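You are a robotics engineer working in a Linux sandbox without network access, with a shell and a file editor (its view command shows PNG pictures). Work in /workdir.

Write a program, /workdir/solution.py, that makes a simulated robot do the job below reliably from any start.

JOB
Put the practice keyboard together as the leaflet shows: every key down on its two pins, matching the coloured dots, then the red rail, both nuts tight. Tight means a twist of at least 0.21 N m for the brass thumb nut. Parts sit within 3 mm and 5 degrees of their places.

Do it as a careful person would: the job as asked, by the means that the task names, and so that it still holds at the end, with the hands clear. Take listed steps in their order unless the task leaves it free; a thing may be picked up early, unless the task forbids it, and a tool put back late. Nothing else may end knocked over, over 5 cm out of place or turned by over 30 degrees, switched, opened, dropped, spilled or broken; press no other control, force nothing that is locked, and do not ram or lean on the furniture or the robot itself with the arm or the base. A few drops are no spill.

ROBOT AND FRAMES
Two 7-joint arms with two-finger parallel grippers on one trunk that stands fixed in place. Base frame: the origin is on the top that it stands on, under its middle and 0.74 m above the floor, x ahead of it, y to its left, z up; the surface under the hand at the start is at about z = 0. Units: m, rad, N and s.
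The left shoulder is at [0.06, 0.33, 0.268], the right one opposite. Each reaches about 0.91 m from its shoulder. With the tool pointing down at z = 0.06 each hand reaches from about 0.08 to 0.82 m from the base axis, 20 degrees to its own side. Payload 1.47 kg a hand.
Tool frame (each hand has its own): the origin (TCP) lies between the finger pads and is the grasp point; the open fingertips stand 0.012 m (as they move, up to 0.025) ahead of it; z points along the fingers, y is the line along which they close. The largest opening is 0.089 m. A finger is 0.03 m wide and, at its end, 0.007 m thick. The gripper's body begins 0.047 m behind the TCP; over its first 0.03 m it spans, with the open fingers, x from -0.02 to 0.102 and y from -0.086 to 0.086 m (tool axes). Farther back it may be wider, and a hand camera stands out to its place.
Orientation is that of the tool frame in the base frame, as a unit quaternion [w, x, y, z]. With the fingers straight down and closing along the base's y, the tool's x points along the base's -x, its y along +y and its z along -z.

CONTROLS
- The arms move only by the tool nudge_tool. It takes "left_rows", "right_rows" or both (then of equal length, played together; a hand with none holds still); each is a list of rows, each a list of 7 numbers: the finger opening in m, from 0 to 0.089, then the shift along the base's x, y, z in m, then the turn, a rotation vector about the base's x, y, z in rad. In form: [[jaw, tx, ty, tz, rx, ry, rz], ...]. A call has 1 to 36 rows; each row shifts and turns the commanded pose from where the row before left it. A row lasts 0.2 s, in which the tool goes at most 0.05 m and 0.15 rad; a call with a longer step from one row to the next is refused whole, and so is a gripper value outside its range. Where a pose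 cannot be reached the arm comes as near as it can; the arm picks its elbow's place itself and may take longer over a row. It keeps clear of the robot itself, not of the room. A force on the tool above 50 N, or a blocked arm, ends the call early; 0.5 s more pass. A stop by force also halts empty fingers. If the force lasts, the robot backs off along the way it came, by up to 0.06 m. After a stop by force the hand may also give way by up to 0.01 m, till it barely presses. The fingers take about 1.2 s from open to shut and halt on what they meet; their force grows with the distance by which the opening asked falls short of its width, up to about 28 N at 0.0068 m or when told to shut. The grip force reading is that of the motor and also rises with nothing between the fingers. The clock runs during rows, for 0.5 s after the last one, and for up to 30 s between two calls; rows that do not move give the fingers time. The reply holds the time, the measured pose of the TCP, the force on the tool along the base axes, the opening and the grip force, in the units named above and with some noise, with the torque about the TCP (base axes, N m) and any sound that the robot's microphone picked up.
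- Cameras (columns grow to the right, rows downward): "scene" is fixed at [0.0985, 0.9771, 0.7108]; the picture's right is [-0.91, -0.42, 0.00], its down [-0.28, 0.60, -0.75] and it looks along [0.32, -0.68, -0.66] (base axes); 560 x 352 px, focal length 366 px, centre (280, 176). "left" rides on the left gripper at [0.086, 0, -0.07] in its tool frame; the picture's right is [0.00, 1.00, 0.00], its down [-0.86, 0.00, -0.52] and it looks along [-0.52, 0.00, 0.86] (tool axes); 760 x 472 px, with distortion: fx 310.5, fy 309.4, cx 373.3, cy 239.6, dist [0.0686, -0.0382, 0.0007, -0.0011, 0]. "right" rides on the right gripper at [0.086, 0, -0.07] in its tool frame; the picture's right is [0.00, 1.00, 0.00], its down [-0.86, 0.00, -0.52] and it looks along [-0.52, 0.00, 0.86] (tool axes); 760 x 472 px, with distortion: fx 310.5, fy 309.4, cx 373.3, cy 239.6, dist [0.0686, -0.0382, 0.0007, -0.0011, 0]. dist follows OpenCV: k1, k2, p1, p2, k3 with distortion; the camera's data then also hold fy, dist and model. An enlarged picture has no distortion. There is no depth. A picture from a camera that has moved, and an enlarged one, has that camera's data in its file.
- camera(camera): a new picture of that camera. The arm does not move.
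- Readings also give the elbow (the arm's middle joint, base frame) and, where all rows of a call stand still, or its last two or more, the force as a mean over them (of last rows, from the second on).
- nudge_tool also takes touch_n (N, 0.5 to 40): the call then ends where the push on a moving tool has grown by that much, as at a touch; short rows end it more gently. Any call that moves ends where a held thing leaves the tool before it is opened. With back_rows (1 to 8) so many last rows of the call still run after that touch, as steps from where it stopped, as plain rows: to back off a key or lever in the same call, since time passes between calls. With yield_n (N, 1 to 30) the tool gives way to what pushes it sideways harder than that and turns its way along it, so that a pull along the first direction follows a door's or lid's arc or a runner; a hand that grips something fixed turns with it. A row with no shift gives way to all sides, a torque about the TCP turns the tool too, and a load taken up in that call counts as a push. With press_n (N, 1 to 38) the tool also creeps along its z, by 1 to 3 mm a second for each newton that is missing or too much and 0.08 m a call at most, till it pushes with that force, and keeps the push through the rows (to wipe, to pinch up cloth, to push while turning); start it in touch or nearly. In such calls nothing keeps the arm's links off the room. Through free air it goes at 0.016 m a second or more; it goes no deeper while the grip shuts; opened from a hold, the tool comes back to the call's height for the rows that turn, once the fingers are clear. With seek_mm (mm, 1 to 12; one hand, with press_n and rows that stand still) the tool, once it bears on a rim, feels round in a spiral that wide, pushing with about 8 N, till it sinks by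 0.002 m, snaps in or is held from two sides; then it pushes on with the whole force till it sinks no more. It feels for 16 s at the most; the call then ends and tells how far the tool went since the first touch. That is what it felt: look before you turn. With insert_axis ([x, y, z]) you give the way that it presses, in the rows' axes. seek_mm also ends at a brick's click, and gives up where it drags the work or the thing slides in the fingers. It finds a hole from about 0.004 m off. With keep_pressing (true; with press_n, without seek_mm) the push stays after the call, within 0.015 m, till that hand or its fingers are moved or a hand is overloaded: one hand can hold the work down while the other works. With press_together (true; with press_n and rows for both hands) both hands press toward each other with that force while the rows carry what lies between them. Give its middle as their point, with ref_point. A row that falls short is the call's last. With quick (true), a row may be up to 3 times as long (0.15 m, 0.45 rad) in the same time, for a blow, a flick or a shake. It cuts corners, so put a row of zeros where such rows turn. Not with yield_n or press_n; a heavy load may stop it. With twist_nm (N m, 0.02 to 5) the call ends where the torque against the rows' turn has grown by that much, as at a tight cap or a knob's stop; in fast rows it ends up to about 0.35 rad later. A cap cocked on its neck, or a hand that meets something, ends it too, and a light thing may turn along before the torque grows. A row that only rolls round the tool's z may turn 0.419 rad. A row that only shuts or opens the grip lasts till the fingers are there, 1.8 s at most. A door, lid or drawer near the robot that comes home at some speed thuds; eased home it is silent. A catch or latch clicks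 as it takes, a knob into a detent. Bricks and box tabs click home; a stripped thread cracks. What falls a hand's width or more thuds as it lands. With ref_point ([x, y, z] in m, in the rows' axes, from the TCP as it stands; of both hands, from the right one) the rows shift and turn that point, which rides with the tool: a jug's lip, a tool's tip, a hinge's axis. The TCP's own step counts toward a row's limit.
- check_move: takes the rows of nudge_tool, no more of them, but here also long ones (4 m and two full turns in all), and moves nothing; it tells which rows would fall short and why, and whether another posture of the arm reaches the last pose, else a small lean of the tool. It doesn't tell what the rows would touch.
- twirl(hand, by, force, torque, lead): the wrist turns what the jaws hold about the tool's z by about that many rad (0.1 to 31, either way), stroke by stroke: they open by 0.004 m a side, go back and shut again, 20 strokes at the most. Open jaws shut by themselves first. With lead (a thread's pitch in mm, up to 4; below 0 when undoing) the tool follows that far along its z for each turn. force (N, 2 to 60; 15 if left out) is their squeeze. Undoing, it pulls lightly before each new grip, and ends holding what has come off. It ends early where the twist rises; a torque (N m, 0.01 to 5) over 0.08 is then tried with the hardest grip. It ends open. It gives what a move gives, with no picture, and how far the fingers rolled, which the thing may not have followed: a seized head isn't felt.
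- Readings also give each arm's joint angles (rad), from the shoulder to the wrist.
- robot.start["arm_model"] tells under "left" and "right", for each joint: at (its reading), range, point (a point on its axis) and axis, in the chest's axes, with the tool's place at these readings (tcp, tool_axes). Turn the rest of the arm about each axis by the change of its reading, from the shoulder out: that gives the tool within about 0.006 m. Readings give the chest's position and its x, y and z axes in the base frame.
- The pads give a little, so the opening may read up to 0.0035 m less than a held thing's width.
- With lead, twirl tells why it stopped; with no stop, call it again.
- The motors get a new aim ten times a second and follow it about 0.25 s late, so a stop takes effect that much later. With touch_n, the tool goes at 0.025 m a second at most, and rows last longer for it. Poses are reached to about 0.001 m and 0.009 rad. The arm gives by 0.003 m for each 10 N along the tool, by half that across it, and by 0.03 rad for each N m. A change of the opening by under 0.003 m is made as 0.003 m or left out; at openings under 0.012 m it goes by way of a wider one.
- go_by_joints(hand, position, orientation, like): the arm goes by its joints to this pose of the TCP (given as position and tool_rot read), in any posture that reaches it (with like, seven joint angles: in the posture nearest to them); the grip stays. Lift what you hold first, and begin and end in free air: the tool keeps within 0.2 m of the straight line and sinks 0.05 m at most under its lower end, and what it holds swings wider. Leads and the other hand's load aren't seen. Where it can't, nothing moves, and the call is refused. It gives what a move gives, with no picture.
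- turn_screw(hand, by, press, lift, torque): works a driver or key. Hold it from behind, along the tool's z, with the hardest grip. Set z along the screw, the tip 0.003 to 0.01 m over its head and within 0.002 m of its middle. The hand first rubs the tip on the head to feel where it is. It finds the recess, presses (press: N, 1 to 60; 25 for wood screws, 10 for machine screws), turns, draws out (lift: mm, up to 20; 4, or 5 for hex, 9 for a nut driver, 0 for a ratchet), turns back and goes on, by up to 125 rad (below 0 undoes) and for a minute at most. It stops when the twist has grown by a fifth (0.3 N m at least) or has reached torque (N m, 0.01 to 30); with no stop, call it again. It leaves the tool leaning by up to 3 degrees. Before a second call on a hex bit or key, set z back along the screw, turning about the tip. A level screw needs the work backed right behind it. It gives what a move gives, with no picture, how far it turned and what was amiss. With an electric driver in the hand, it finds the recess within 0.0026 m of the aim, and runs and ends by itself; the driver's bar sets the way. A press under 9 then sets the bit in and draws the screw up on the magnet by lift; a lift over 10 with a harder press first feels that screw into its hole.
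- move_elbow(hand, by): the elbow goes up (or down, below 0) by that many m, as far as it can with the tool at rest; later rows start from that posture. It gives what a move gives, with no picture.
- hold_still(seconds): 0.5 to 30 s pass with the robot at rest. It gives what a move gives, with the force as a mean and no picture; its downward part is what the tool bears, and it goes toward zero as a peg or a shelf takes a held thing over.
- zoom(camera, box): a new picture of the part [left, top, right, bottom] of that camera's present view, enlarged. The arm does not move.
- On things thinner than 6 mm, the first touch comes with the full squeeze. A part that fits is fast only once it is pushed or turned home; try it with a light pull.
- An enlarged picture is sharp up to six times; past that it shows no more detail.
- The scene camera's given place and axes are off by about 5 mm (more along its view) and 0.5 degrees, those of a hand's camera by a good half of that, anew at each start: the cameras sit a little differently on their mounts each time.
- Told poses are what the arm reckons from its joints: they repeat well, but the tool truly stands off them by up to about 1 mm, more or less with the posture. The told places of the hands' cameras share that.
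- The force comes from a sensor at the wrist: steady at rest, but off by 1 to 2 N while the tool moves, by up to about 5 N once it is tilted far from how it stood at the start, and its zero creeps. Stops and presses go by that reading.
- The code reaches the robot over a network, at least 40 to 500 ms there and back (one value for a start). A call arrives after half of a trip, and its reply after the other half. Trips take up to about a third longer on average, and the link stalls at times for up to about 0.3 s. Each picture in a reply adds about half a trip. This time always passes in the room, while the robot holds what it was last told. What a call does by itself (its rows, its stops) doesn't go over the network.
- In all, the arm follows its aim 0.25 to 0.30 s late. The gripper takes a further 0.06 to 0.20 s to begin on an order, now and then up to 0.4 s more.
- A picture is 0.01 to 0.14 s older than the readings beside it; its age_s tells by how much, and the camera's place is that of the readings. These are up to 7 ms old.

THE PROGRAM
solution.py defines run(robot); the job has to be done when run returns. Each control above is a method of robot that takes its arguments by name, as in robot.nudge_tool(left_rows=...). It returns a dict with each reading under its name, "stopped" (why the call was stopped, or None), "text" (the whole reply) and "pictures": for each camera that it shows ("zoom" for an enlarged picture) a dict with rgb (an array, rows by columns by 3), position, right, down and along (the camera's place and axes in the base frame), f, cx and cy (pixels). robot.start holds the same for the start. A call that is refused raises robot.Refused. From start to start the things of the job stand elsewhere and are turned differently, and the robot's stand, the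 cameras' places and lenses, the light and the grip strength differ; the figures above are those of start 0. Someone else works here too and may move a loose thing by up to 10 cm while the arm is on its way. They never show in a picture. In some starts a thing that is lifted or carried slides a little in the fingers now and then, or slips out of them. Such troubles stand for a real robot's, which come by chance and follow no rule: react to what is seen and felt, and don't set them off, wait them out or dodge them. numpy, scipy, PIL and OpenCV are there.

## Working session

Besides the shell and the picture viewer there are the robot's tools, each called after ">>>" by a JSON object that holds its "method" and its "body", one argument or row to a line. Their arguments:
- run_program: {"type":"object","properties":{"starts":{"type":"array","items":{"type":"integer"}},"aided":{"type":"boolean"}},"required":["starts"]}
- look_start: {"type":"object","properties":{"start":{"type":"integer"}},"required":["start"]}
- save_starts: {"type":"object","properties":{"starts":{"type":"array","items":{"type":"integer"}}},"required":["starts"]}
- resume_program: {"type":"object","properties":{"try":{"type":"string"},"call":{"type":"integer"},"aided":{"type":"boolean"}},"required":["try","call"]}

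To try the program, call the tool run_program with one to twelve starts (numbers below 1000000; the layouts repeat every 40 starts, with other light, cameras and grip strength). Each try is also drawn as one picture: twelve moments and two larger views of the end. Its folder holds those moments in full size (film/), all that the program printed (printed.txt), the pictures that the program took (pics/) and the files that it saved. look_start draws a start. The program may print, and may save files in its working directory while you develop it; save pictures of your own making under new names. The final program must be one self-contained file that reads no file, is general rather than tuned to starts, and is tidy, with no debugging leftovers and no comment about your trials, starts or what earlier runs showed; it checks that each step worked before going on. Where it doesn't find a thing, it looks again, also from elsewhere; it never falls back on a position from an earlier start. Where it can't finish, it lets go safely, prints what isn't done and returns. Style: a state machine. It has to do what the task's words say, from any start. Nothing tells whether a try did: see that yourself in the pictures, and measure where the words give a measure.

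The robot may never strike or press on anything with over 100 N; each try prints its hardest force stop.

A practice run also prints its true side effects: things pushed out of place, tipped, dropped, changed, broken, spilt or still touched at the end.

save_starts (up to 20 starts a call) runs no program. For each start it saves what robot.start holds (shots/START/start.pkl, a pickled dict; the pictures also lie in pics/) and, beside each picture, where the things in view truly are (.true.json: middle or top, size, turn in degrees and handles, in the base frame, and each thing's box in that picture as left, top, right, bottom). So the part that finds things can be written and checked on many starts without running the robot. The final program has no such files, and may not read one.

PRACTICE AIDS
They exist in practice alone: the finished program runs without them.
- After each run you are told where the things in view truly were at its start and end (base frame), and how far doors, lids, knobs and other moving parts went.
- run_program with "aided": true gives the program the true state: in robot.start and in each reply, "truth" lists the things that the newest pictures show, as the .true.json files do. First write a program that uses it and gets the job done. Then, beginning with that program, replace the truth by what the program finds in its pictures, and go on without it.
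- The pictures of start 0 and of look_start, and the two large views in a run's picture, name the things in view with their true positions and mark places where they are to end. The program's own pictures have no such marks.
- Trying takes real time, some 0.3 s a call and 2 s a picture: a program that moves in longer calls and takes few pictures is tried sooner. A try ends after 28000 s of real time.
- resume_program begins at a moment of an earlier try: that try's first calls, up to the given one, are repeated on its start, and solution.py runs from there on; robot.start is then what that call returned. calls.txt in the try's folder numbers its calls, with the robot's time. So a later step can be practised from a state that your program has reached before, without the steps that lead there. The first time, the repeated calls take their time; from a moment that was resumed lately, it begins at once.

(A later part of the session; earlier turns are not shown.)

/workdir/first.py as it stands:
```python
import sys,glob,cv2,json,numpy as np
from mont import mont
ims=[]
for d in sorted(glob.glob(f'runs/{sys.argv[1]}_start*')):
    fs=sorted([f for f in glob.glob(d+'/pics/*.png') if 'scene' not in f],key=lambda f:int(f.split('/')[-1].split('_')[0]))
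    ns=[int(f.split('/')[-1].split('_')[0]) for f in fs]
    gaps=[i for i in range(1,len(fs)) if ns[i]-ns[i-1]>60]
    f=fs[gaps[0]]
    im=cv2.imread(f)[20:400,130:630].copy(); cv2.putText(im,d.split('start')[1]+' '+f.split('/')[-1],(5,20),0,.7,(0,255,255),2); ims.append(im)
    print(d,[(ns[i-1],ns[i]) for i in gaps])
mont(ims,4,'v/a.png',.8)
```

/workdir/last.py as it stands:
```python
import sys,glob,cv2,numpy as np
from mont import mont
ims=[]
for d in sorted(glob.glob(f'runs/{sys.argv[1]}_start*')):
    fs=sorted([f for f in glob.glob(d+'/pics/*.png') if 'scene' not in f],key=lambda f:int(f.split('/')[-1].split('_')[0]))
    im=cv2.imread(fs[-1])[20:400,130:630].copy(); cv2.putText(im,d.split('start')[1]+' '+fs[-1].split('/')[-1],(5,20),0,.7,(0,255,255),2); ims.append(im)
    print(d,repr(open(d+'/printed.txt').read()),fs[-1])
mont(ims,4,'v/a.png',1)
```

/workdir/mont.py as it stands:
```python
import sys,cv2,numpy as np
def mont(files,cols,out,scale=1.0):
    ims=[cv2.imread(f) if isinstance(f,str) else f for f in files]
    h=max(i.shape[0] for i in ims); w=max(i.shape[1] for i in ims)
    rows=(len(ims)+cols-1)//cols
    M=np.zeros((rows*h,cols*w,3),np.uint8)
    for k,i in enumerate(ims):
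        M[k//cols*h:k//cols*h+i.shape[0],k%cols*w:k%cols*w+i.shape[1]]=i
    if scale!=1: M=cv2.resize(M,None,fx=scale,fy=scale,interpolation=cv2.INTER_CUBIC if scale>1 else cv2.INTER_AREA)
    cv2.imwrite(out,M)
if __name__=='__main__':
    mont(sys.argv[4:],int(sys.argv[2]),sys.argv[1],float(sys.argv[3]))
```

>>> {"method": "run_program", "body": {
  "starts": [220,221,222,223,224,225,226,227,228,229]
}}

```text
start 220: the program ran to its end; ended at 1379 s after 679 calls; force stops 0; side effects: none; picture: runs/077_start220/film.png
truly, at the start (base frame, m): key frame middle [0.397, 0.094, 0.042], turned -87.0 degrees; white c key middle [0.372, -0.196, 0.011], turned -90.0 degrees; white d key middle [0.39, 0.33, 0.011], turned -90.0 degrees; white e key middle [0.461, -0.064, 0.011], turned -88.0 degrees; white f key middle [0.39, -0.321, 0.011], turned 94.0 degrees; white g key middle [0.39, 0.244, 0.011], turned -90.0 degrees; white a key middle [0.33, -0.148, 0.011], turned -89.0 degrees; white b key middle [0.238, 0.564, 0.011], turned 77.0 degrees; white top c key middle [0.377, 0.415, 0.011], turned -91.0 degrees; black key middle [0.417, 0.287, 0.017], turned -87.0 degrees; black key middle [0.387, 0.367, 0.017], turned -91.0 degrees; black key middle [0.422, 0.48, 0.017], turned -87.0 degrees; black key middle [0.383, -0.108, 0.017], turned -87.0 degrees; black key middle [0.438, -0.243, 0.017], turned -95.0 degrees; key stop rail middle [0.209, 0.093, 0.007], turned -91.0 degrees; brass thumb nut middle [0.161, 0.244, 0.008], turned -15.0 degrees
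truly, at the end (base frame, m): key frame middle [0.397, 0.094, 0.042], turned -87.0 degrees; white c key middle [0.399, 0.177, 0.042], turned -87.0 degrees; white d key middle [0.399, 0.153, 0.042], turned -87.0 degrees; white e key middle [0.4, 0.13, 0.042], turned -87.0 degrees; white f key middle [0.402, 0.106, 0.042], turned -87.0 degrees; white g key middle [0.403, 0.083, 0.042], turned -87.0 degrees; white a key middle [0.403, 0.059, 0.042], turned -87.0 degrees; white b key middle [0.405, 0.035, 0.042], turned -87.0 degrees; white top c key middle [0.406, 0.012, 0.042], turned -87.0 degrees; black key middle [0.424, 0.169, 0.048], turned -87.0 degrees; black key middle [0.426, 0.14, 0.048], turned -87.0 degrees; black key middle [0.427, 0.099, 0.048], turned -87.0 degrees; black key middle [0.429, 0.073, 0.048], turned -87.0 degrees; black key middle [0.431, 0.046, 0.048], turned -87.0 degrees; key stop rail middle [0.476, 0.099, 0.064], turned -87.0 degrees; brass thumb nut middle [0.482, -0.006, 0.079], turned -139.0 degrees

start 221: the program ran to its end; ended at 1659 s after 714 calls; force stops 0; side effects: none; picture: runs/077_start221/film.png
truly, at the start (base frame, m): key frame middle [0.4, 0.19, 0.042], turned -91.0 degrees; white c key middle [0.403, -0.093, 0.011], turned -91.0 degrees; white d key middle [0.391, 0.434, 0.011], turned -91.0 degrees; white e key middle [0.42, 0.037, 0.011], turned -87.0 degrees; white f key middle [0.193, -0.18, 0.011], turned -88.0 degrees; white g key middle [0.318, 0.346, 0.011], turned -86.0 degrees; white a key middle [0.432, -0.047, 0.011], turned -90.0 degrees; white b key middle [0.236, 0.685, 0.011], turned -56.0 degrees; white top c key middle [0.39, 0.515, 0.011], turned -90.0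 degrees; black key middle [0.416, 0.387, 0.017], turned -90.0 degrees; black key middle [0.416, 0.473, 0.017], turned -90.0 degrees; black key middle [0.415, 0.564, 0.017], turned -93.0 degrees; black key middle [0.401, -0.008, 0.017], turned -89.0 degrees; black key middle [0.436, -0.131, 0.017], turned -92.0 degrees; key stop rail middle [0.209, 0.19, 0.007], turned -87.0 degrees; brass thumb nut middle [0.185, 0.41, 0.008], turned 169.0 degrees
truly, at the end (base frame, m): key frame middle [0.4, 0.191, 0.042], turned -91.0 degrees; white c key middle [0.408, 0.273, 0.042], turned -91.0 degrees; white d key middle [0.407, 0.249, 0.042], turned -91.0 degrees; white e key middle [0.407, 0.225, 0.042], turned -91.0 degrees; white f key middle [0.407, 0.202, 0.042], turned -91.0 degrees; white g key middle [0.406, 0.179, 0.042], turned -91.0 degrees; white a key middle [0.406, 0.155, 0.042], turned -91.0 degrees; white b key middle [0.405, 0.131, 0.042], turned -91.0 degrees; white top c key middle [0.404, 0.108, 0.042], turned -91.0 degrees; black key middle [0.433, 0.263, 0.048], turned -91.0 degrees; black key middle [0.433, 0.235, 0.048], turned -91.0 degrees; black key middle [0.431, 0.193, 0.048], turned -91.0 degrees; black key middle [0.431, 0.166, 0.048], turned -91.0 degrees; black key middle [0.431, 0.14, 0.048], turned -91.0 degrees; key stop rail middle [0.479, 0.19, 0.064], turned -91.0 degrees; brass thumb nut middle [0.479, 0.085, 0.079], turned -29.0 degrees
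While fitting black key 5, a part has slipped out of the right hand.
While fitting black key 5, a part has slipped out of the right hand.

start 222: the program ran to its end; ended at 1300 s after 632 calls; force stops 0; side effects: none; picture: runs/077_start222/film.png
truly, at the start (base frame, m): key frame middle [0.421, -0.064, 0.042], turned -92.0 degrees; white c key middle [0.414, -0.344, 0.011], turned -89.0 degrees; white d key middle [0.39, 0.18, 0.011], turned -90.0 degrees; white e key middle [0.39, -0.214, 0.011], turned -90.0 degrees; white f key middle [0.429, -0.483, 0.011], turned -95.0 degrees; white g key middle [0.39, 0.094, 0.011], turned -90.0 degrees; white a key middle [0.402, -0.3, 0.011], turned -92.0 degrees; white b key middle [0.319, 0.335, 0.011], turned 86.0 degrees; white top c key middle [0.39, 0.263, 0.011], turned -91.0 degrees; black key middle [0.393, 0.139, 0.017], turned -93.0 degrees; black key middle [0.411, 0.223, 0.017], turned -88.0 degrees; black key middle [0.22, 0.402, 0.017], turned -93.0 degrees; black key middle [0.423, -0.259, 0.017], turned -91.0 degrees; black key middle [0.418, -0.412, 0.017], turned -80.0 degrees; key stop rail middle [0.19, -0.092, 0.007], turned -88.0 degrees; brass thumb nut middle [0.221, 0.165, 0.008], turned 163.0 degrees
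truly, at the end (base frame, m): key frame middle [0.421, -0.064, 0.042], turned -92.0 degrees; white c key middle [0.43, 0.018, 0.042], turned -92.0 degrees; white d key middle [0.429, -0.005, 0.042], turned -92.0 degrees; white e key middle [0.427, -0.029, 0.042], turned -92.0 degrees; white f key middle [0.426, -0.052, 0.042], turned -92.0 degrees; white g key middle [0.426, -0.076, 0.042], turned -92.0 degrees; white a key middle [0.426, -0.099, 0.042], turned -92.0 degrees; white b key middle [0.425, -0.123, 0.042], turned -92.0 degrees; white top c key middle [0.424, -0.146, 0.042], turned -92.0 degrees; black key middle [0.454, 0.008, 0.048], turned -92.0 degrees; black key middle [0.451, -0.088, 0.048], turned -92.0 degrees; black key middle [0.451, -0.115, 0.048], turned -92.0 degrees; black key middle [0.453, -0.02, 0.048], turned -92.0 degrees; black key middle [0.452, -0.061, 0.048], turned -92.0 degrees; key stop rail middle [0.501, -0.066, 0.064], turned -92.0 degrees; brass thumb nut middle [0.505, 0.038, 0.079], turned 113.0 degrees

start 223: the program ran to its end; ended at 1582 s after 687 calls; force stops 0; side effects: none; picture: runs/077_start223/film.png
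truly, at the start (base frame, m): key frame middle [0.43, -0.007, 0.042], turned -90.0 degrees; white c key middle [0.383, -0.299, 0.011], turned -91.0 degrees; white d key middle [0.38, 0.231, 0.011], turned -94.0 degrees; white e key middle [0.426, -0.153, 0.011], turned -92.0 degrees; white f key middle [0.345, -0.445, 0.011], turned -91.0 degrees; white g key middle [0.39, 0.142, 0.011], turned -91.0 degrees; white a key middle [0.446, -0.249, 0.011], turned -91.0 degrees; white b key middle [0.317, 0.397, 0.011], turned -85.0 degrees; white top c key middle [0.183, 0.204, 0.011], turned 7.0 degrees; black key middle [0.416, 0.187, 0.017], turned -90.0 degrees; black key middle [0.416, 0.273, 0.017], turned -90.0 degrees; black key middle [0.314, 0.496, 0.017], turned -98.0 degrees; black key middle [0.433, -0.207, 0.017], turned -94.0 degrees; black key middle [0.416, -0.382, 0.017], turned -83.0 degrees; key stop rail middle [0.139, -0.144, 0.007], turned -75.0 degrees; brass thumb nut middle [0.421, 0.333, 0.008], turned 44.0 degrees
truly, at the end (base frame, m): key frame middle [0.43, -0.007, 0.042], turned -90.0 degrees; white c key middle [0.436, 0.075, 0.042], turned -90.0 degrees; white d key middle [0.436, 0.052, 0.042], turned -90.0 degrees; white e key middle [0.436, 0.028, 0.042], turned -90.0 degrees; white f key middle [0.436, 0.005, 0.042], turned -90.0 degrees; white g key middle [0.435, -0.019, 0.042], turned -90.0 degrees; white a key middle [0.436, -0.042, 0.042], turned -90.0 degrees; white b key middle [0.436, -0.066, 0.042], turned -90.0 degrees; white top c key middle [0.436, -0.089, 0.042], turned -90.0 degrees; black key middle [0.461, 0.066, 0.048], turned -90.0 degrees; black key middle [0.461, 0.038, 0.048], turned -90.0 degrees;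 black key middle [0.461, -0.057, 0.048], turned -90.0 degrees; black key middle [0.461, -0.004, 0.048], turned -90.0 degrees; black key middle [0.461, -0.031, 0.048], turned -90.0 degrees; key stop rail middle [0.511, -0.008, 0.064], turned 90.0 degrees; brass thumb nut middle [0.51, 0.097, 0.079], turned 7.0 degrees

start 224: the program ran to its end; ended at 1657 s after 669 calls; force stops 0; side effects: none; picture: runs/077_start224/film.png
truly, at the start (base frame, m): key frame middle [0.419, 0.086, 0.042], turned -89.0 degrees; white c key middle [0.409, -0.212, 0.011], turned -90.0 degrees; white d key middle [0.339, 0.33, 0.011], turned -93.0 degrees; white e key middle [0.348, -0.068, 0.011], turned -90.0 degrees; white f key middle [0.478, -0.366, 0.011], turned 104.0 degrees; white g key middle [0.386, 0.244, 0.011], turned -87.0 degrees; white a key middle [0.482, -0.154, 0.011], turned -90.0 degrees; white b key middle [0.332, 0.495, 0.011], turned -87.0 degrees; white top c key middle [0.331, 0.416, 0.011], turned -92.0 degrees; black key middle [0.416, 0.287, 0.017], turned -90.0 degrees; black key middle [0.416, 0.373, 0.017], turned -90.0 degrees; black key middle [0.383, 0.587, 0.017], turned 104.0 degrees; black key middle [0.435, -0.103, 0.017], turned 88.0 degrees; black key middle [0.402, -0.301, 0.017], turned -90.0 degrees; key stop rail middle [0.156, 0.119, 0.007], turned 91.0 degrees; brass thumb nut middle [0.21, 0.267, 0.008], turned 101.0 degrees
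truly, at the end (base frame, m): key frame middle [0.419, 0.086, 0.042], turned -89.0 degrees; white c key middle [0.423, 0.168, 0.042], turned -89.0 degrees; white d key middle [0.424, 0.145, 0.042], turned -89.0 degrees; white e key middle [0.424, 0.122, 0.042], turned -89.0 degrees; white f key middle [0.424, 0.098, 0.042], turned -89.0 degrees; white g key middle [0.424, 0.075, 0.042], turned -89.0 degrees; white a key middle [0.425, 0.051, 0.042], turned -89.0 degrees; white b key middle [0.426, 0.028, 0.042], turned -89.0 degrees; white top c key middle [0.425, 0.004, 0.042], turned -89.0 degrees; black key middle [0.448, 0.16, 0.048], turned -89.0 degrees; black key middle [0.449, 0.132, 0.048], turned -89.0 degrees; black key middle [0.449, 0.09, 0.048], turned -89.0 degrees; black key middle [0.451, 0.037, 0.048], turned -89.0 degrees; black key middle [0.45, 0.063, 0.048], turned -89.0 degrees; key stop rail middle [0.499, 0.088, 0.064], turned 91.0 degrees; brass thumb nut middle [0.497, 0.192, 0.079], turned -178.0 degrees

start 225: the program ran to its end; ended at 1442 s after 714 calls; force stops 0; side effects: none; picture: runs/077_start225/film.png
truly, at the start (base frame, m): key frame middle [0.398, -0.113, 0.042], turned -91.0 degrees; white c key middle [0.511, -0.353, 0.011], turned -90.0 degrees; white d key middle [0.39, 0.13, 0.011], turned -90.0 degrees; white e key middle [0.456, -0.263, 0.011], turned -94.0 degrees; white f key middle [0.404, -0.487, 0.011], turned -96.0 degrees; white g key middle [0.099, 0.121, 0.011], turned -111.0 degrees; white a key middle [0.322, -0.573, 0.011], turned -78.0 degrees; white b key middle [0.322, 0.362, 0.011], turned 74.0 degrees; white top c key middle [0.375, 0.213, 0.011], turned -92.0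 degrees; black key middle [0.412, 0.064, 0.017], turned 82.0 degrees; black key middle [0.409, 0.168, 0.017], turned -92.0 degrees; black key middle [0.4, 0.264, 0.017], turned -88.0 degrees; black key middle [0.393, -0.318, 0.017], turned -91.0 degrees; black key middle [0.434, -0.405, 0.017], turned -97.0 degrees; key stop rail middle [0.202, -0.113, 0.007], turned -95.0 degrees; brass thumb nut middle [0.181, -0.389, 0.008], turned 150.0 degrees
truly, at the end (base frame, m): key frame middle [0.399, -0.113, 0.042], turned -91.0 degrees; white c key middle [0.405, -0.03, 0.042], turned -91.0 degrees; white d key middle [0.405, -0.054, 0.042], turned -91.0 degrees; white e key middle [0.405, -0.078, 0.042], turned -91.0 degrees; white f key middle [0.405, -0.101, 0.042], turned -91.0 degrees; white g key middle [0.404, -0.124, 0.042], turned -91.0 degrees; white a key middle [0.404, -0.148, 0.042], turned -91.0 degrees; white b key middle [0.404, -0.172, 0.042], turned -91.0 degrees; white top c key middle [0.403, -0.195, 0.042], turned -91.0 degrees; black key middle [0.43, -0.11, 0.048], turned -91.0 degrees; black key middle [0.43, -0.137, 0.048], turned -91.0 degrees; black key middle [0.428, -0.163, 0.048], turned -91.0 degrees; black key middle [0.43, -0.04, 0.048], turned -91.0 degrees; black key middle [0.431, -0.069, 0.048], turned -91.0 degrees; key stop rail middle [0.478, -0.114, 0.064], turned -91.0 degrees; brass thumb nut middle [0.48, -0.01, 0.079], turned 173.0 degrees
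While fitting white key top C, a part has slipped out of the left hand.

start 226: the program ran to its end; ended at 1635 s after 779 calls; force stops 0; side effects: none; picture: runs/077_start226/film.png
truly, at the start (base frame, m): key frame middle [0.373, 0.042, 0.042], turned -95.0 degrees; white c key middle [0.408, -0.249, 0.011], turned -87.0 degrees; white d key middle [0.34, 0.28, 0.011], turned -90.0 degrees; white e key middle [0.338, -0.121, 0.011], turned -89.0 degrees; white f key middle [0.332, -0.409, 0.011], turned -78.0 degrees; white g key middle [0.34, 0.194, 0.011], turned -90.0 degrees; white a key middle [0.353, -0.197, 0.011], turned -89.0 degrees; white b key middle [0.339, 0.456, 0.011], turned -97.0 degrees; white top c key middle [0.341, 0.392, 0.011], turned -90.0 degrees; black key middle [0.349, 0.23, 0.017], turned -89.0 degrees; black key middle [0.362, 0.357, 0.017], turned -89.0 degrees; black key middle [0.17, 0.284, 0.017], turned -176.0 degrees; black key middle [0.365, -0.157, 0.017], turned -90.0 degrees; black key middle [0.313, -0.32, 0.017], turned -78.0 degrees; key stop rail middle [0.13, -0.032, 0.007], turned -109.0 degrees; brass thumb nut middle [0.048, 0.149, 0.008], turned -12.0 degrees
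truly, at the end (base frame, m): key frame middle [0.373, 0.042, 0.042], turned -95.0 degrees; white c key middle [0.386, 0.123, 0.042], turned -95.0 degrees; white d key middle [0.384, 0.1, 0.042], turned -95.0 degrees; white e key middle [0.382, 0.077, 0.042], turned -95.0 degrees; white f key middle [0.38, 0.053, 0.042], turned -95.0 degrees; white g key middle [0.378, 0.03, 0.042], turned -95.0 degrees; white a key middle [0.376, 0.007, 0.042], turned -95.0 degrees; white b key middle [0.374, -0.017, 0.042], turned -95.0 degrees; white top c key middle [0.372, -0.04, 0.042], turned -95.0 degrees; black key middle [0.409, 0.112, 0.048], turned -95.0 degrees; black key middle [0.407, 0.084, 0.048], turned -94.0 degrees; black key middle [0.399, -0.011, 0.048], turned -95.0 degrees; black key middle [0.405, 0.043, 0.048], turned -95.0 degrees; black key middle [0.402, 0.016, 0.048], turned -94.0 degrees; key stop rail middle [0.453, 0.036, 0.064], turned -95.0 degrees; brass thumb nut middle [0.462, 0.139, 0.079], turned -17.0 degrees
While fitting thumb nut 1, a part has slipped out of the left hand.

start 227: the program ran to its end; ended at 1360 s after 657 calls; force stops 0; side effects: none; picture: runs/077_start227/film.png
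truly, at the start (base frame, m): key frame middle [0.445, 0.094, 0.042], turned -88.0 degrees; white c key middle [0.4, -0.19, 0.011], turned -91.0 degrees; white d key middle [0.384, 0.314, 0.011], turned -89.0 degrees; white e key middle [0.401, -0.075, 0.011], turned -80.0 degrees; white f key middle [0.392, -0.277, 0.011], turned -91.0 degrees; white g key middle [0.39, 0.244, 0.011], turned -90.0 degrees; white a key middle [0.382, -0.144, 0.011], turned -88.0 degrees; white b key middle [0.378, 0.541, 0.011], turned 93.0 degrees; white top c key middle [0.39, 0.409, 0.011], turned -89.0 degrees; black key middle [0.404, 0.275, 0.017], turned 89.0 degrees; black key middle [0.405, 0.366, 0.017], turned -93.0 degrees; black key middle [0.377, 0.475, 0.017], turned -101.0 degrees; black key middle [0.364, -0.342, 0.017], turned -87.0 degrees; black key middle [0.415, -0.241, 0.017], turned -90.0 degrees; key stop rail middle [0.17, 0.126, 0.007], turned -83.0 degrees; brass thumb nut middle [0.254, 0.178, 0.008], turned -160.0 degrees
truly, at the end (base frame, m): key frame middle [0.446, 0.094, 0.042], turned -88.0 degrees; white c key middle [0.447, 0.176, 0.042], turned -87.0 degrees; white d key middle [0.449, 0.153, 0.042], turned -88.0 degrees; white e key middle [0.45, 0.129, 0.042], turned -88.0 degrees; white f key middle [0.451, 0.106, 0.042], turned -87.0 degrees; white g key middle [0.451, 0.082, 0.042], turned -87.0 degrees; white a key middle [0.453, 0.059, 0.042], turned -88.0 degrees; white b key middle [0.454, 0.035, 0.042], turned -88.0 degrees; white top c key middle [0.455, 0.012, 0.042], turned -88.0 degrees; black key middle [0.476, 0.099, 0.048], turned -87.0 degrees; black key middle [0.473, 0.168, 0.048], turned -88.0 degrees; black key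 middle [0.474, 0.14, 0.048], turned -88.0 degrees; black key middle [0.478, 0.045, 0.048], turned -87.0 degrees; black key middle [0.478, 0.072, 0.048], turned -88.0 degrees; key stop rail middle [0.526, 0.097, 0.064], turned -88.0 degrees; brass thumb nut middle [0.521, 0.201, 0.079], turned -129.0 degrees

start 228: the program ran to its end; ended at 1406 s after 674 calls; force stops 0; side effects: none; picture: runs/077_start228/film.png
truly, at the start (base frame, m): key frame middle [0.44, -0.016, 0.042], turned -92.0 degrees; white c key middle [0.4, -0.298, 0.011], turned -88.0 degrees; white d key middle [0.36, 0.211, 0.011], turned -90.0 degrees; white e key middle [0.39, -0.164, 0.011], turned -90.0 degrees; white f key middle [0.461, -0.403, 0.011], turned 92.0 degrees; white g key middle [0.191, 0.347, 0.011], turned -177.0 degrees; white a key middle [0.39, -0.25, 0.011], turned -90.0 degrees; white b key middle [0.387, 0.404, 0.011], turned -96.0 degrees; white top c key middle [0.385, 0.333, 0.011], turned -94.0 degrees; black key middle [0.33, 0.168, 0.017], turned 86.0 degrees; black key middle [0.416, 0.25, 0.017], turned -91.0 degrees; black key middle [0.405, 0.491, 0.017], turned -96.0 degrees; black key middle [0.42, -0.205, 0.017], turned -95.0 degrees; black key middle [0.401, -0.356, 0.017], turned -86.0 degrees; key stop rail middle [0.176, -0.04, 0.007], turned -84.0 degrees; brass thumb nut middle [0.172, 0.17, 0.008], turned 58.0 degrees
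truly, at the end (base frame, m): key frame middle [0.44, -0.016, 0.042], turned -93.0 degrees; white c key middle [0.45, 0.065, 0.042], turned -93.0 degrees; white d key middle [0.448, 0.042, 0.042], turned -93.0 degrees; white e key middle [0.448, 0.019, 0.042], turned -92.0 degrees; white f key middle [0.446, -0.005, 0.042], turned -93.0 degrees; white g key middle [0.445, -0.028, 0.042], turned -93.0 degrees; white a key middle [0.445, -0.052, 0.042], turned -92.0 degrees; white b key middle [0.444, -0.075, 0.042], turned -92.0 degrees; white top c key middle [0.442, -0.099, 0.042], turned -93.0 degrees; black key middle [0.469, -0.068, 0.048], turned -92.0 degrees; black key middle [0.473, 0.055, 0.048], turned -92.0 degrees; black key middle [0.474, 0.027, 0.048], turned -93.0 degrees; black key middle [0.471, -0.014, 0.048], turned -92.0 degrees; black key middle [0.471, -0.041, 0.048], turned -92.0 degrees; key stop rail middle [0.52, -0.019, 0.064], turned -92.0 degrees; brass thumb nut middle [0.525, 0.084, 0.079], turned 69.0 degrees

start 229: the program ran to its end; ended at 1639 s after 792 calls; force stops 0; side effects: none; picture: runs/077_start229/film.png
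truly, at the start (base frame, m): key frame middle [0.346, 0.235, 0.042], turned -91.0 degrees; white c key middle [0.518, -0.197, 0.011], turned 96.0 degrees; white d key middle [0.336, 0.479, 0.011], turned -91.0 degrees; white e key middle [0.326, 0.083, 0.011], turned -90.0 degrees; white f key middle [0.381, -0.128, 0.011], turned -90.0 degrees; white g key middle [0.048, 0.517, 0.011], turned -134.0 degrees; white a key middle [0.425, -0.029, 0.011], turned -99.0 degrees; white b key middle [0.319, 0.681, 0.011], turned -80.0 degrees; white top c key middle [0.34, 0.565, 0.011], turned -90.0 degrees; black key middle [0.367, 0.388, 0.017], turned -86.0 degrees; black key middle [0.366, 0.523, 0.017], turned -90.0 degrees; black key middle [0.313, 0.621, 0.017], turned -90.0 degrees; black key middle [0.337, 0.044, 0.017], turned -89.0 degrees; black key middle [0.347, -0.089, 0.017], turned 87.0 degrees; key stop rail middle [0.151, 0.265, 0.007], turned -88.0 degrees; brass thumb nut middle [0.101, 0.19, 0.008], turned 163.0 degrees
truly, at the end (base frame, m): key frame middle [0.346, 0.235, 0.042], turned -91.0 degrees; white c key middle [0.354, 0.317, 0.042], turned -92.0 degrees; white d key middle [0.354, 0.293, 0.042], turned -92.0 degrees; white e key middle [0.353, 0.27, 0.042], turned -92.0 degrees; white f key middle [0.353, 0.246, 0.042], turned -91.0 degrees; white g key middle [0.352, 0.223, 0.042], turned -91.0 degrees; white a key middle [0.352, 0.199, 0.042], turned -91.0 degrees; white b key middle [0.351, 0.176, 0.042], turned -91.0 degrees; white top c key middle [0.35, 0.153, 0.042], turned -91.0 degrees; black key middle [0.38, 0.307, 0.048], turned -91.0 degrees; black key middle [0.379, 0.279, 0.048], turned -91.0 degrees; black key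 middle [0.377, 0.211, 0.048], turned -92.0 degrees; black key middle [0.378, 0.237, 0.048], turned -91.0 degrees; black key middle [0.376, 0.184, 0.048], turned -91.0 degrees; key stop rail middle [0.427, 0.234, 0.064], turned 89.0 degrees; brass thumb nut middle [0.424, 0.129, 0.079], turned 58.0 degrees
```

```bash
cd /workdir && cmp solution.py final_077.py && python3 last.py 077 && cp v/a.png v/last077.png && python3 first.py 077 && cp v/a.png v/first077.png
```

```text
runs/077_start220 '' runs/077_start220/pics/737_right.png
runs/077_start221 'While fitting black key 5, a part has slipped out of the right hand.\nWhile fitting black key 5, a part has slipped out of the right hand.\n' runs/077_start221/pics/774_left.png
runs/077_start222 '' runs/077_start222/pics/688_right.png
runs/077_start223 '' runs/077_start223/pics/746_right.png
runs/077_start224 '' runs/077_start224/pics/729_right.png
runs/077_start225 'While fitting white key top C, a part has slipped out of the left hand.\n' runs/077_start225/pics/770_right.png
runs/077_start226 'While fitting thumb nut 1, a part has slipped out of the left hand.\n' runs/077_start226/pics/840_right.png
runs/077_start227 '' runs/077_start227/pics/714_left.png
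runs/077_start228 '' runs/077_start228/pics/731_right.png
runs/077_start229 '' runs/077_start229/pics/850_left.png
runs/077_start220 [(483, 593), (633, 737)]
runs/077_start221 [(528, 644), (679, 774)]
runs/077_start222 [(458, 552), (584, 688)]
runs/077_start223 [(526, 626), (647, 746)]
runs/077_start224 [(503, 592), (633, 729)]
runs/077_start225 [(535, 631), (663, 770)]
runs/077_start226 [(547, 672), (717, 840)]
runs/077_start227 [(483, 593), (610, 714)]
runs/077_start228 [(485, 590), (626, 731)]
runs/077_start229 [(567, 691), (724, 850)]
```

View /workdir/v/last077.png

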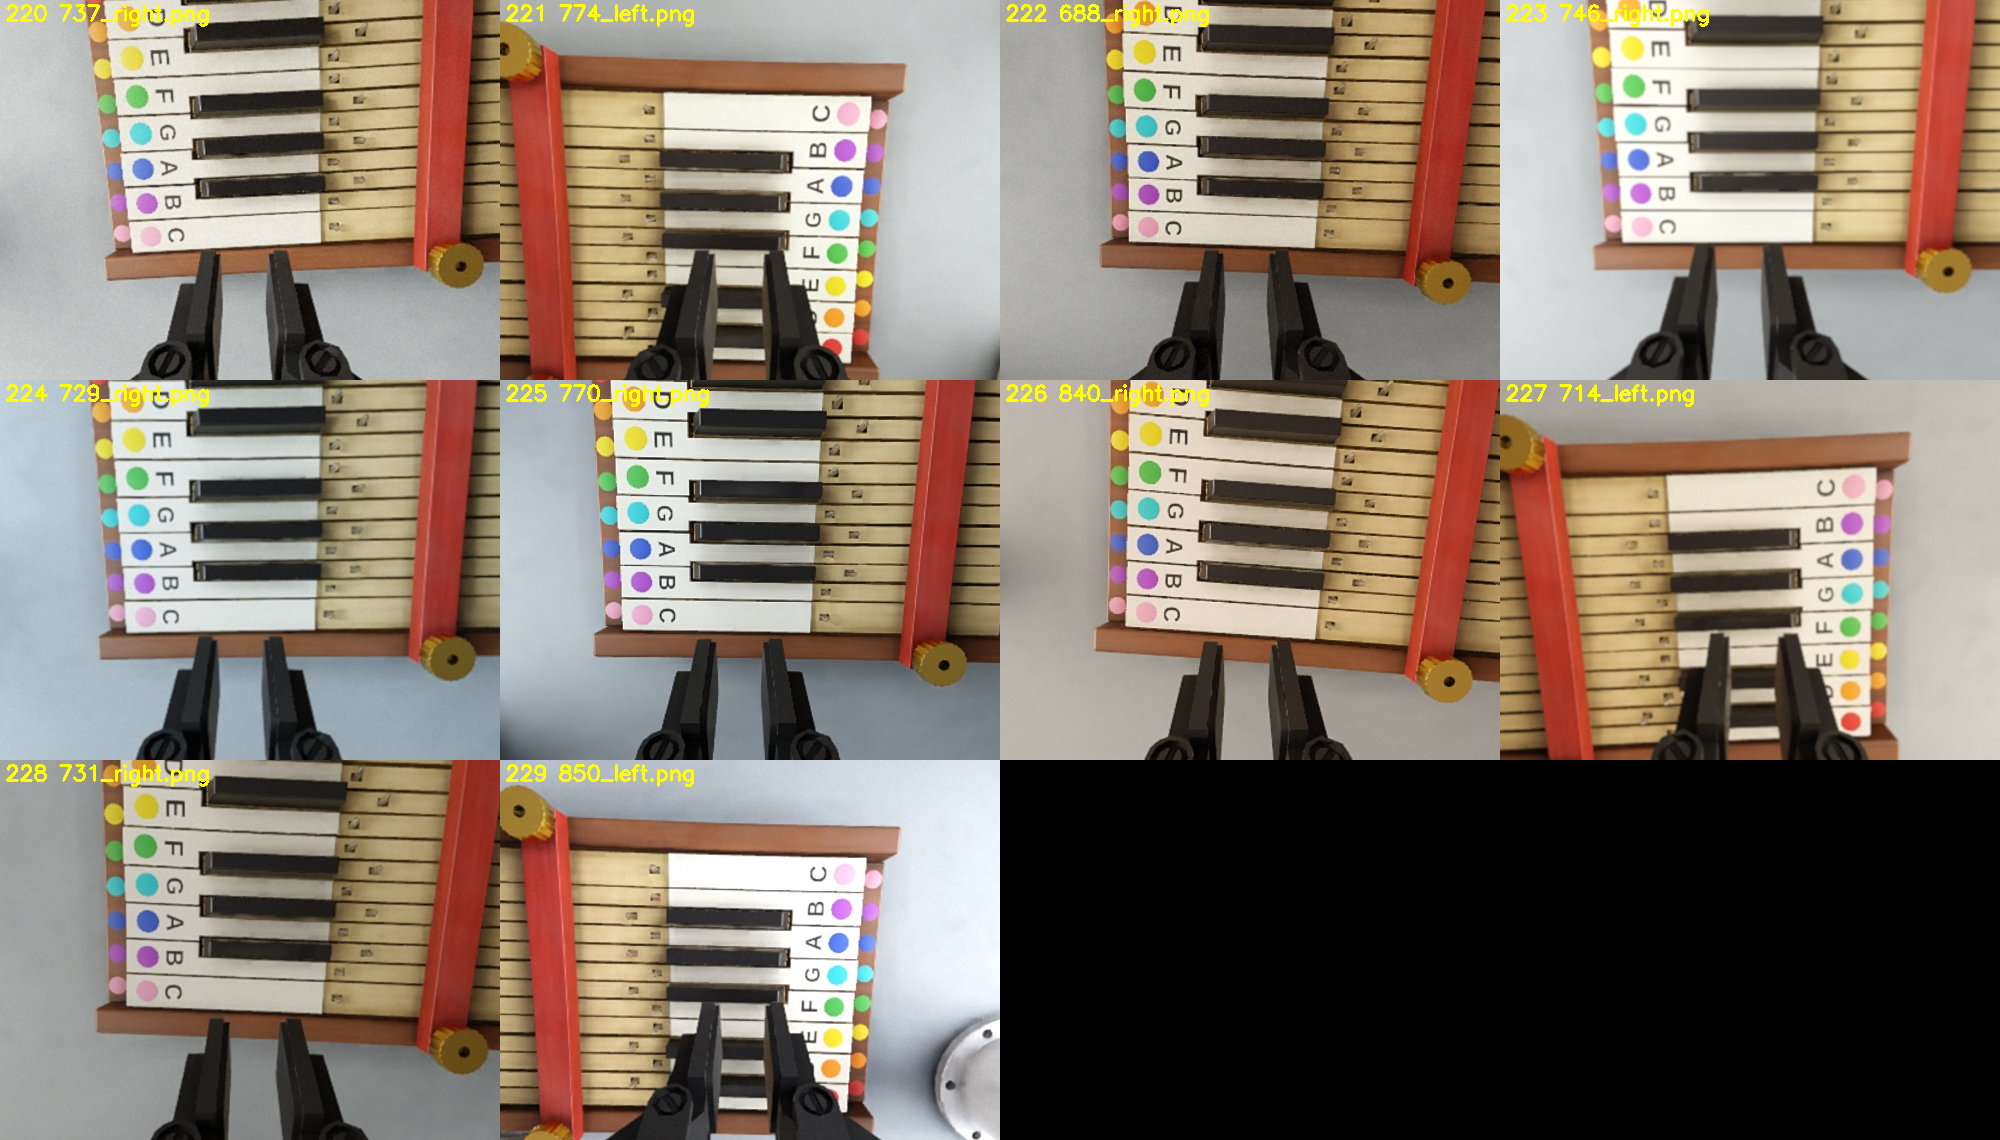

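View /workdir/v/first077.png

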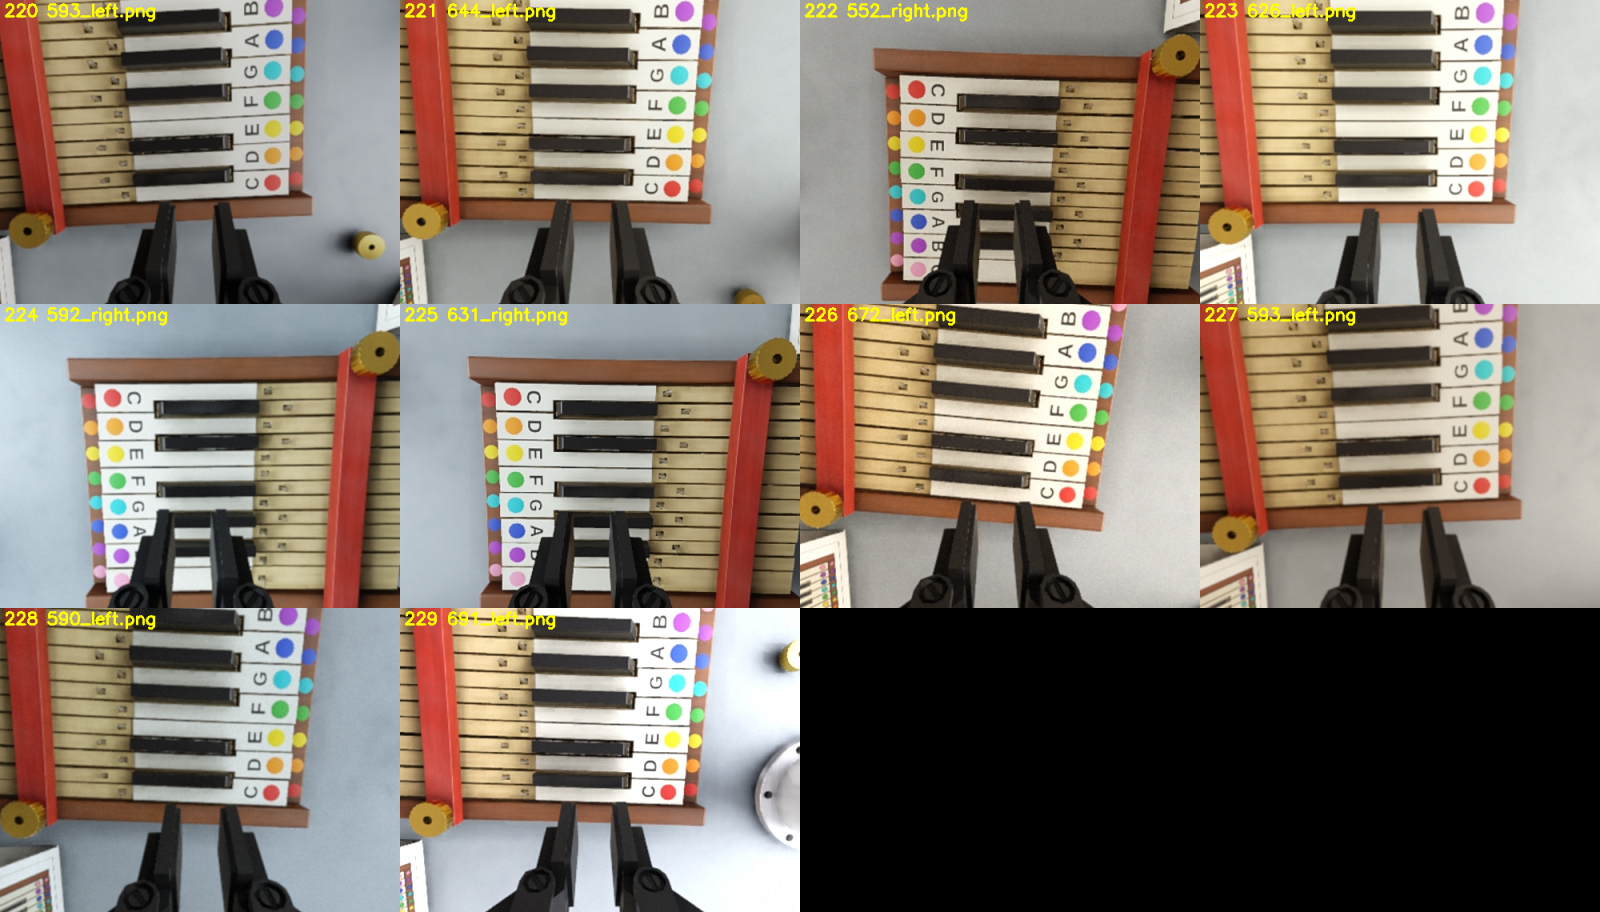

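```bash
cd /workdir && ls runs/077_start220 && tail -30 runs/077_start220/calls.txt | cut -c1-260; grep -n "def wring" -A62 solution.py; grep -n "def tighten" -A45 solution.py
```

```text
calls.txt
film
film.png
pics
printed.txt
solution.py
650 1323.5 s nudge_tool
651 1329.3 s nudge_tool
652 1330.6 s nudge_tool
653 1334.6 s nudge_tool
654 1336.1 s nudge_tool
655 1338.0 s nudge_tool
656 1339.5 s nudge_tool
657 1340.9 s nudge_tool
658 1342.4 s nudge_tool
659 1344.4 s nudge_tool
660 1345.6 s nudge_tool
661 1347.1 s nudge_tool
662 1348.5 s nudge_tool
663 1350.4 s nudge_tool
664 1351.8 s nudge_tool
665 1353.3 s nudge_tool
666 1354.7 s nudge_tool
667 1356.2 s nudge_tool
668 1357.6 s nudge_tool
669 1359.0 s nudge_tool
670 1360.5 s nudge_tool
671 1363.9 s nudge_tool
672 1365.2 s nudge_tool
673 1366.6 s nudge_tool
674 1370.1 s nudge_tool
675 1370.2 s camera
676 1371.9 s nudge_tool
677 1373.3 s nudge_tool
678 1377.8 s nudge_tool
679 1378.9 s go_by_joints
969:    def wring(self, enough):
970-        """Bears down on what the fingertips touch and turns it clockwise, till it has twice held a twist at rest.
971-
972-        Tells whether it has. The arm gives under the load, so each step also keeps the hand level and over its spot.
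973-        """
974-        spot, unloaded, held = self.hand[:3, 3], self.reading("ft_torque")[2], 0
975-        for _ in range(15):
976-            force, off = self.reading("force"), step_between(pose(spot, heading(self.hand)), self.hand)
977-            held += self.reading("ft_torque")[2] - unloaded + np.cross(off[:3], force)[2] > enough
978-            if held == 2:
979-                return True
980-            deeper, turn = 2.5 * GIVE * min(PRESS - force[2], 12), 0.15 * (force[2] > 0.8 * PRESS)
981-            step = np.r_[2 * GIVE * force[:2] - 0.5 * off[:2], -deeper, -off[3:5], -turn]
982-            self.follow([stepped(self.aim, step * k / 3) for k in (1, 2, 3)])
983-            if self.reply["stopped"] or np.linalg.norm(self.hand[:3, 3] - spot) > 0.005:
984-                break
985-        return False
986-
987-    def withdraw(self, distance=0.04):
988-        self.move(self.drawn_in(backed(self.aim, distance)), 0.015)
989-
990-    def rise_to(self, height, pace=ROW_SHIFT):
991-        """Goes straight up, or by another way if the robot itself stands in that one."""
992-        above = self.drawn_in(raised(self.aim, height - self.aim[2, 3]))
993-        if self.aim[2, 3] > height - 0.003 or self.follow(line(self.aim, above, pace)):
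994-            return
995-        if "out of reach" not in self.reply["text"]:
996-            raise Halted
997-        self.leave_posts(height)
998-
999-    def leave_posts(self, height):
1000-        """Goes out from among the posts and up to a height, after a step aside if the robot itself is in the way."""
1001-        for ahead, aside, up in SIDESTEPS:
1002-            corner = pose((ahead, aside * self.side, max(up, min(0.11 - self.aim[2, 3], 0)))) @ self.aim
1003-            end = self.drawn_in(pose((max(OPEN_X - corner[0, 3], 0), 0, max(height - corner[2, 3], 0))) @ corner)
1004-            way = line(self.aim, corner) + line(corner, end)
1005-            if self.passable(way):
1006-                if not self.follow(way):
1007-                    break
1008-                return
1009-        raise Halted
1010-
1011-    def wound_up(self, slack=1.3):
1012-        """Whether the shoulder or the wrist has turned far from its usual posture over many moves."""
1013-        shoulder, _, upper_arm, _, forearm = self.reading("joint angles")[:5]
1014-        return max(abs(shoulder - USUAL_JOINTS[0]), abs(upper_arm) + 0.15, abs(forearm)) > slack
1015-
1016-    def take_posture(self, target, joints):
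1017-        """Goes to a pose in the posture nearest to some joint angles, if the arm finds a way there."""
1018-        turn = np.roll(Rotation.from_matrix((target @ TOOL_TO_HAND)[:3, :3]).as_quat(), 1)
1019-        with suppress(self.robot.Refused):
1020-            self.reply = self.robot.go_by_joints(hand=self.name, position=target[:3, 3].tolist(),
1021-                                                 orientation=turn.tolist(), like=list(map(float, joints)))
1022-            self.aim = self.hand
1023-
1024-    def unwind(self, load=()):
1025-        """Takes the arm back to its usual posture, if it has wound up.
1026-
1027-        A shoulder that has turned over comes back only from farther out, where the upper arm stands upright.
1028-        """
1029-        wrist = np.clip(self.polar(self.aim)[2], 0.5, 5)
1030-        usual, farther = (self.from_polar((reach, -0.3 * self.side, wrist, HIGH, 0, 0)) for reach in (0.29, 0.45))
1031-        for start, end in ((usual, usual), (farther, usual), (farther, farther)):
2070:    def tighten(self):
2071-        """Gives the nut its last turn with the fingertips pressed on its wheel, and measures the twist that it holds.
2072-
2073-        In a grip on the knurl the twist reads unsteadily, and weak fingers slip before the nut is tight.
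2074-        """
2075-        arm, start = self.arm, self.screw @ pose(yaw=self.stroke_yaws()[0])
2076-        arm.move(raised(arm.aim, 0.02), 0.01)
2077-        arm.jaw = 0.012
2078-        arm.move(raised(start, 0.02))
2079-        arm.feel(raised(start, 0.003), 0.001)
2080-        tight = arm.reply["stopped"] and arm.wring(TIGHT)
2081-        arm.follow(line(arm.aim, raised(self.screw, 0.02) @ pose(yaw=heading(arm.hand)), 0.003))
2082-        return State.RELEASE if tight else State.SPIN
2083-
2084-    def release(self):
2085-        self.placed = True
2086-        self.let_go()
2087-        self.arm.withdraw()
2088-        return State.INSPECT
2089-
2090-    def inspect(self):
2091-        """Looks whether the part lies in its seat. If three views do not show it there, it is fitted anew."""
2092-        arm, step, again = self.arm, self.step, (self.visits[State.INSPECT] - 1) % 3
2093-        y = step.seat[1, 3]
2094-        aside = 0.4 * y if step.kind in ("rail", "nut") else y - np.copysign(0.11, y)
2095-        yaw = heading(self.plan.seat @ self.plan.grasp.hand) + (0, 0.4, -0.4)[again]
2096-        arm.rise_to(0.14)
2097-        arm.travel(self.frame @ camera_over((-0.045, aside, 0.27 + 0.02 * again), yaw, 0.4))
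2098-        view = arm.look()
2099-        framed = self.see_frame(view, [(SHAPES[step.kind], self.frame @ step.seat)])
2100-        seat = self.frame @ step.seat
2101-        seen = refit(view, step.kind, seat, SEATED, screens=self.screens())
2102-        points = SHAPES[step.kind].corners
2103-        off = apply(inverse(seat) @ seen.pose, points) - points
2104-        down = off[:, 2].max() < (0.002 if step.kind == "nut" else 0.0045)
2105-        step.fitted = seen.share > 0.6 and seen.colour > 0.12 and down and np.abs(off[:, :2]).max() < 0.003
2106-        if not step.fitted and not framed:
2107-            self.find_frame()
2108-        if not step.fitted and (again < 2 or not framed):
2109-            return State.INSPECT
2110-        self.placed = False
2111-        if step.fitted:
2112-            self.screw = None
2113-            return State.CHOOSE
2114-        self.leads.append(seat[:3, 3])
2115-        return State.CHOOSE if self.screw is None else State.SPIN
```

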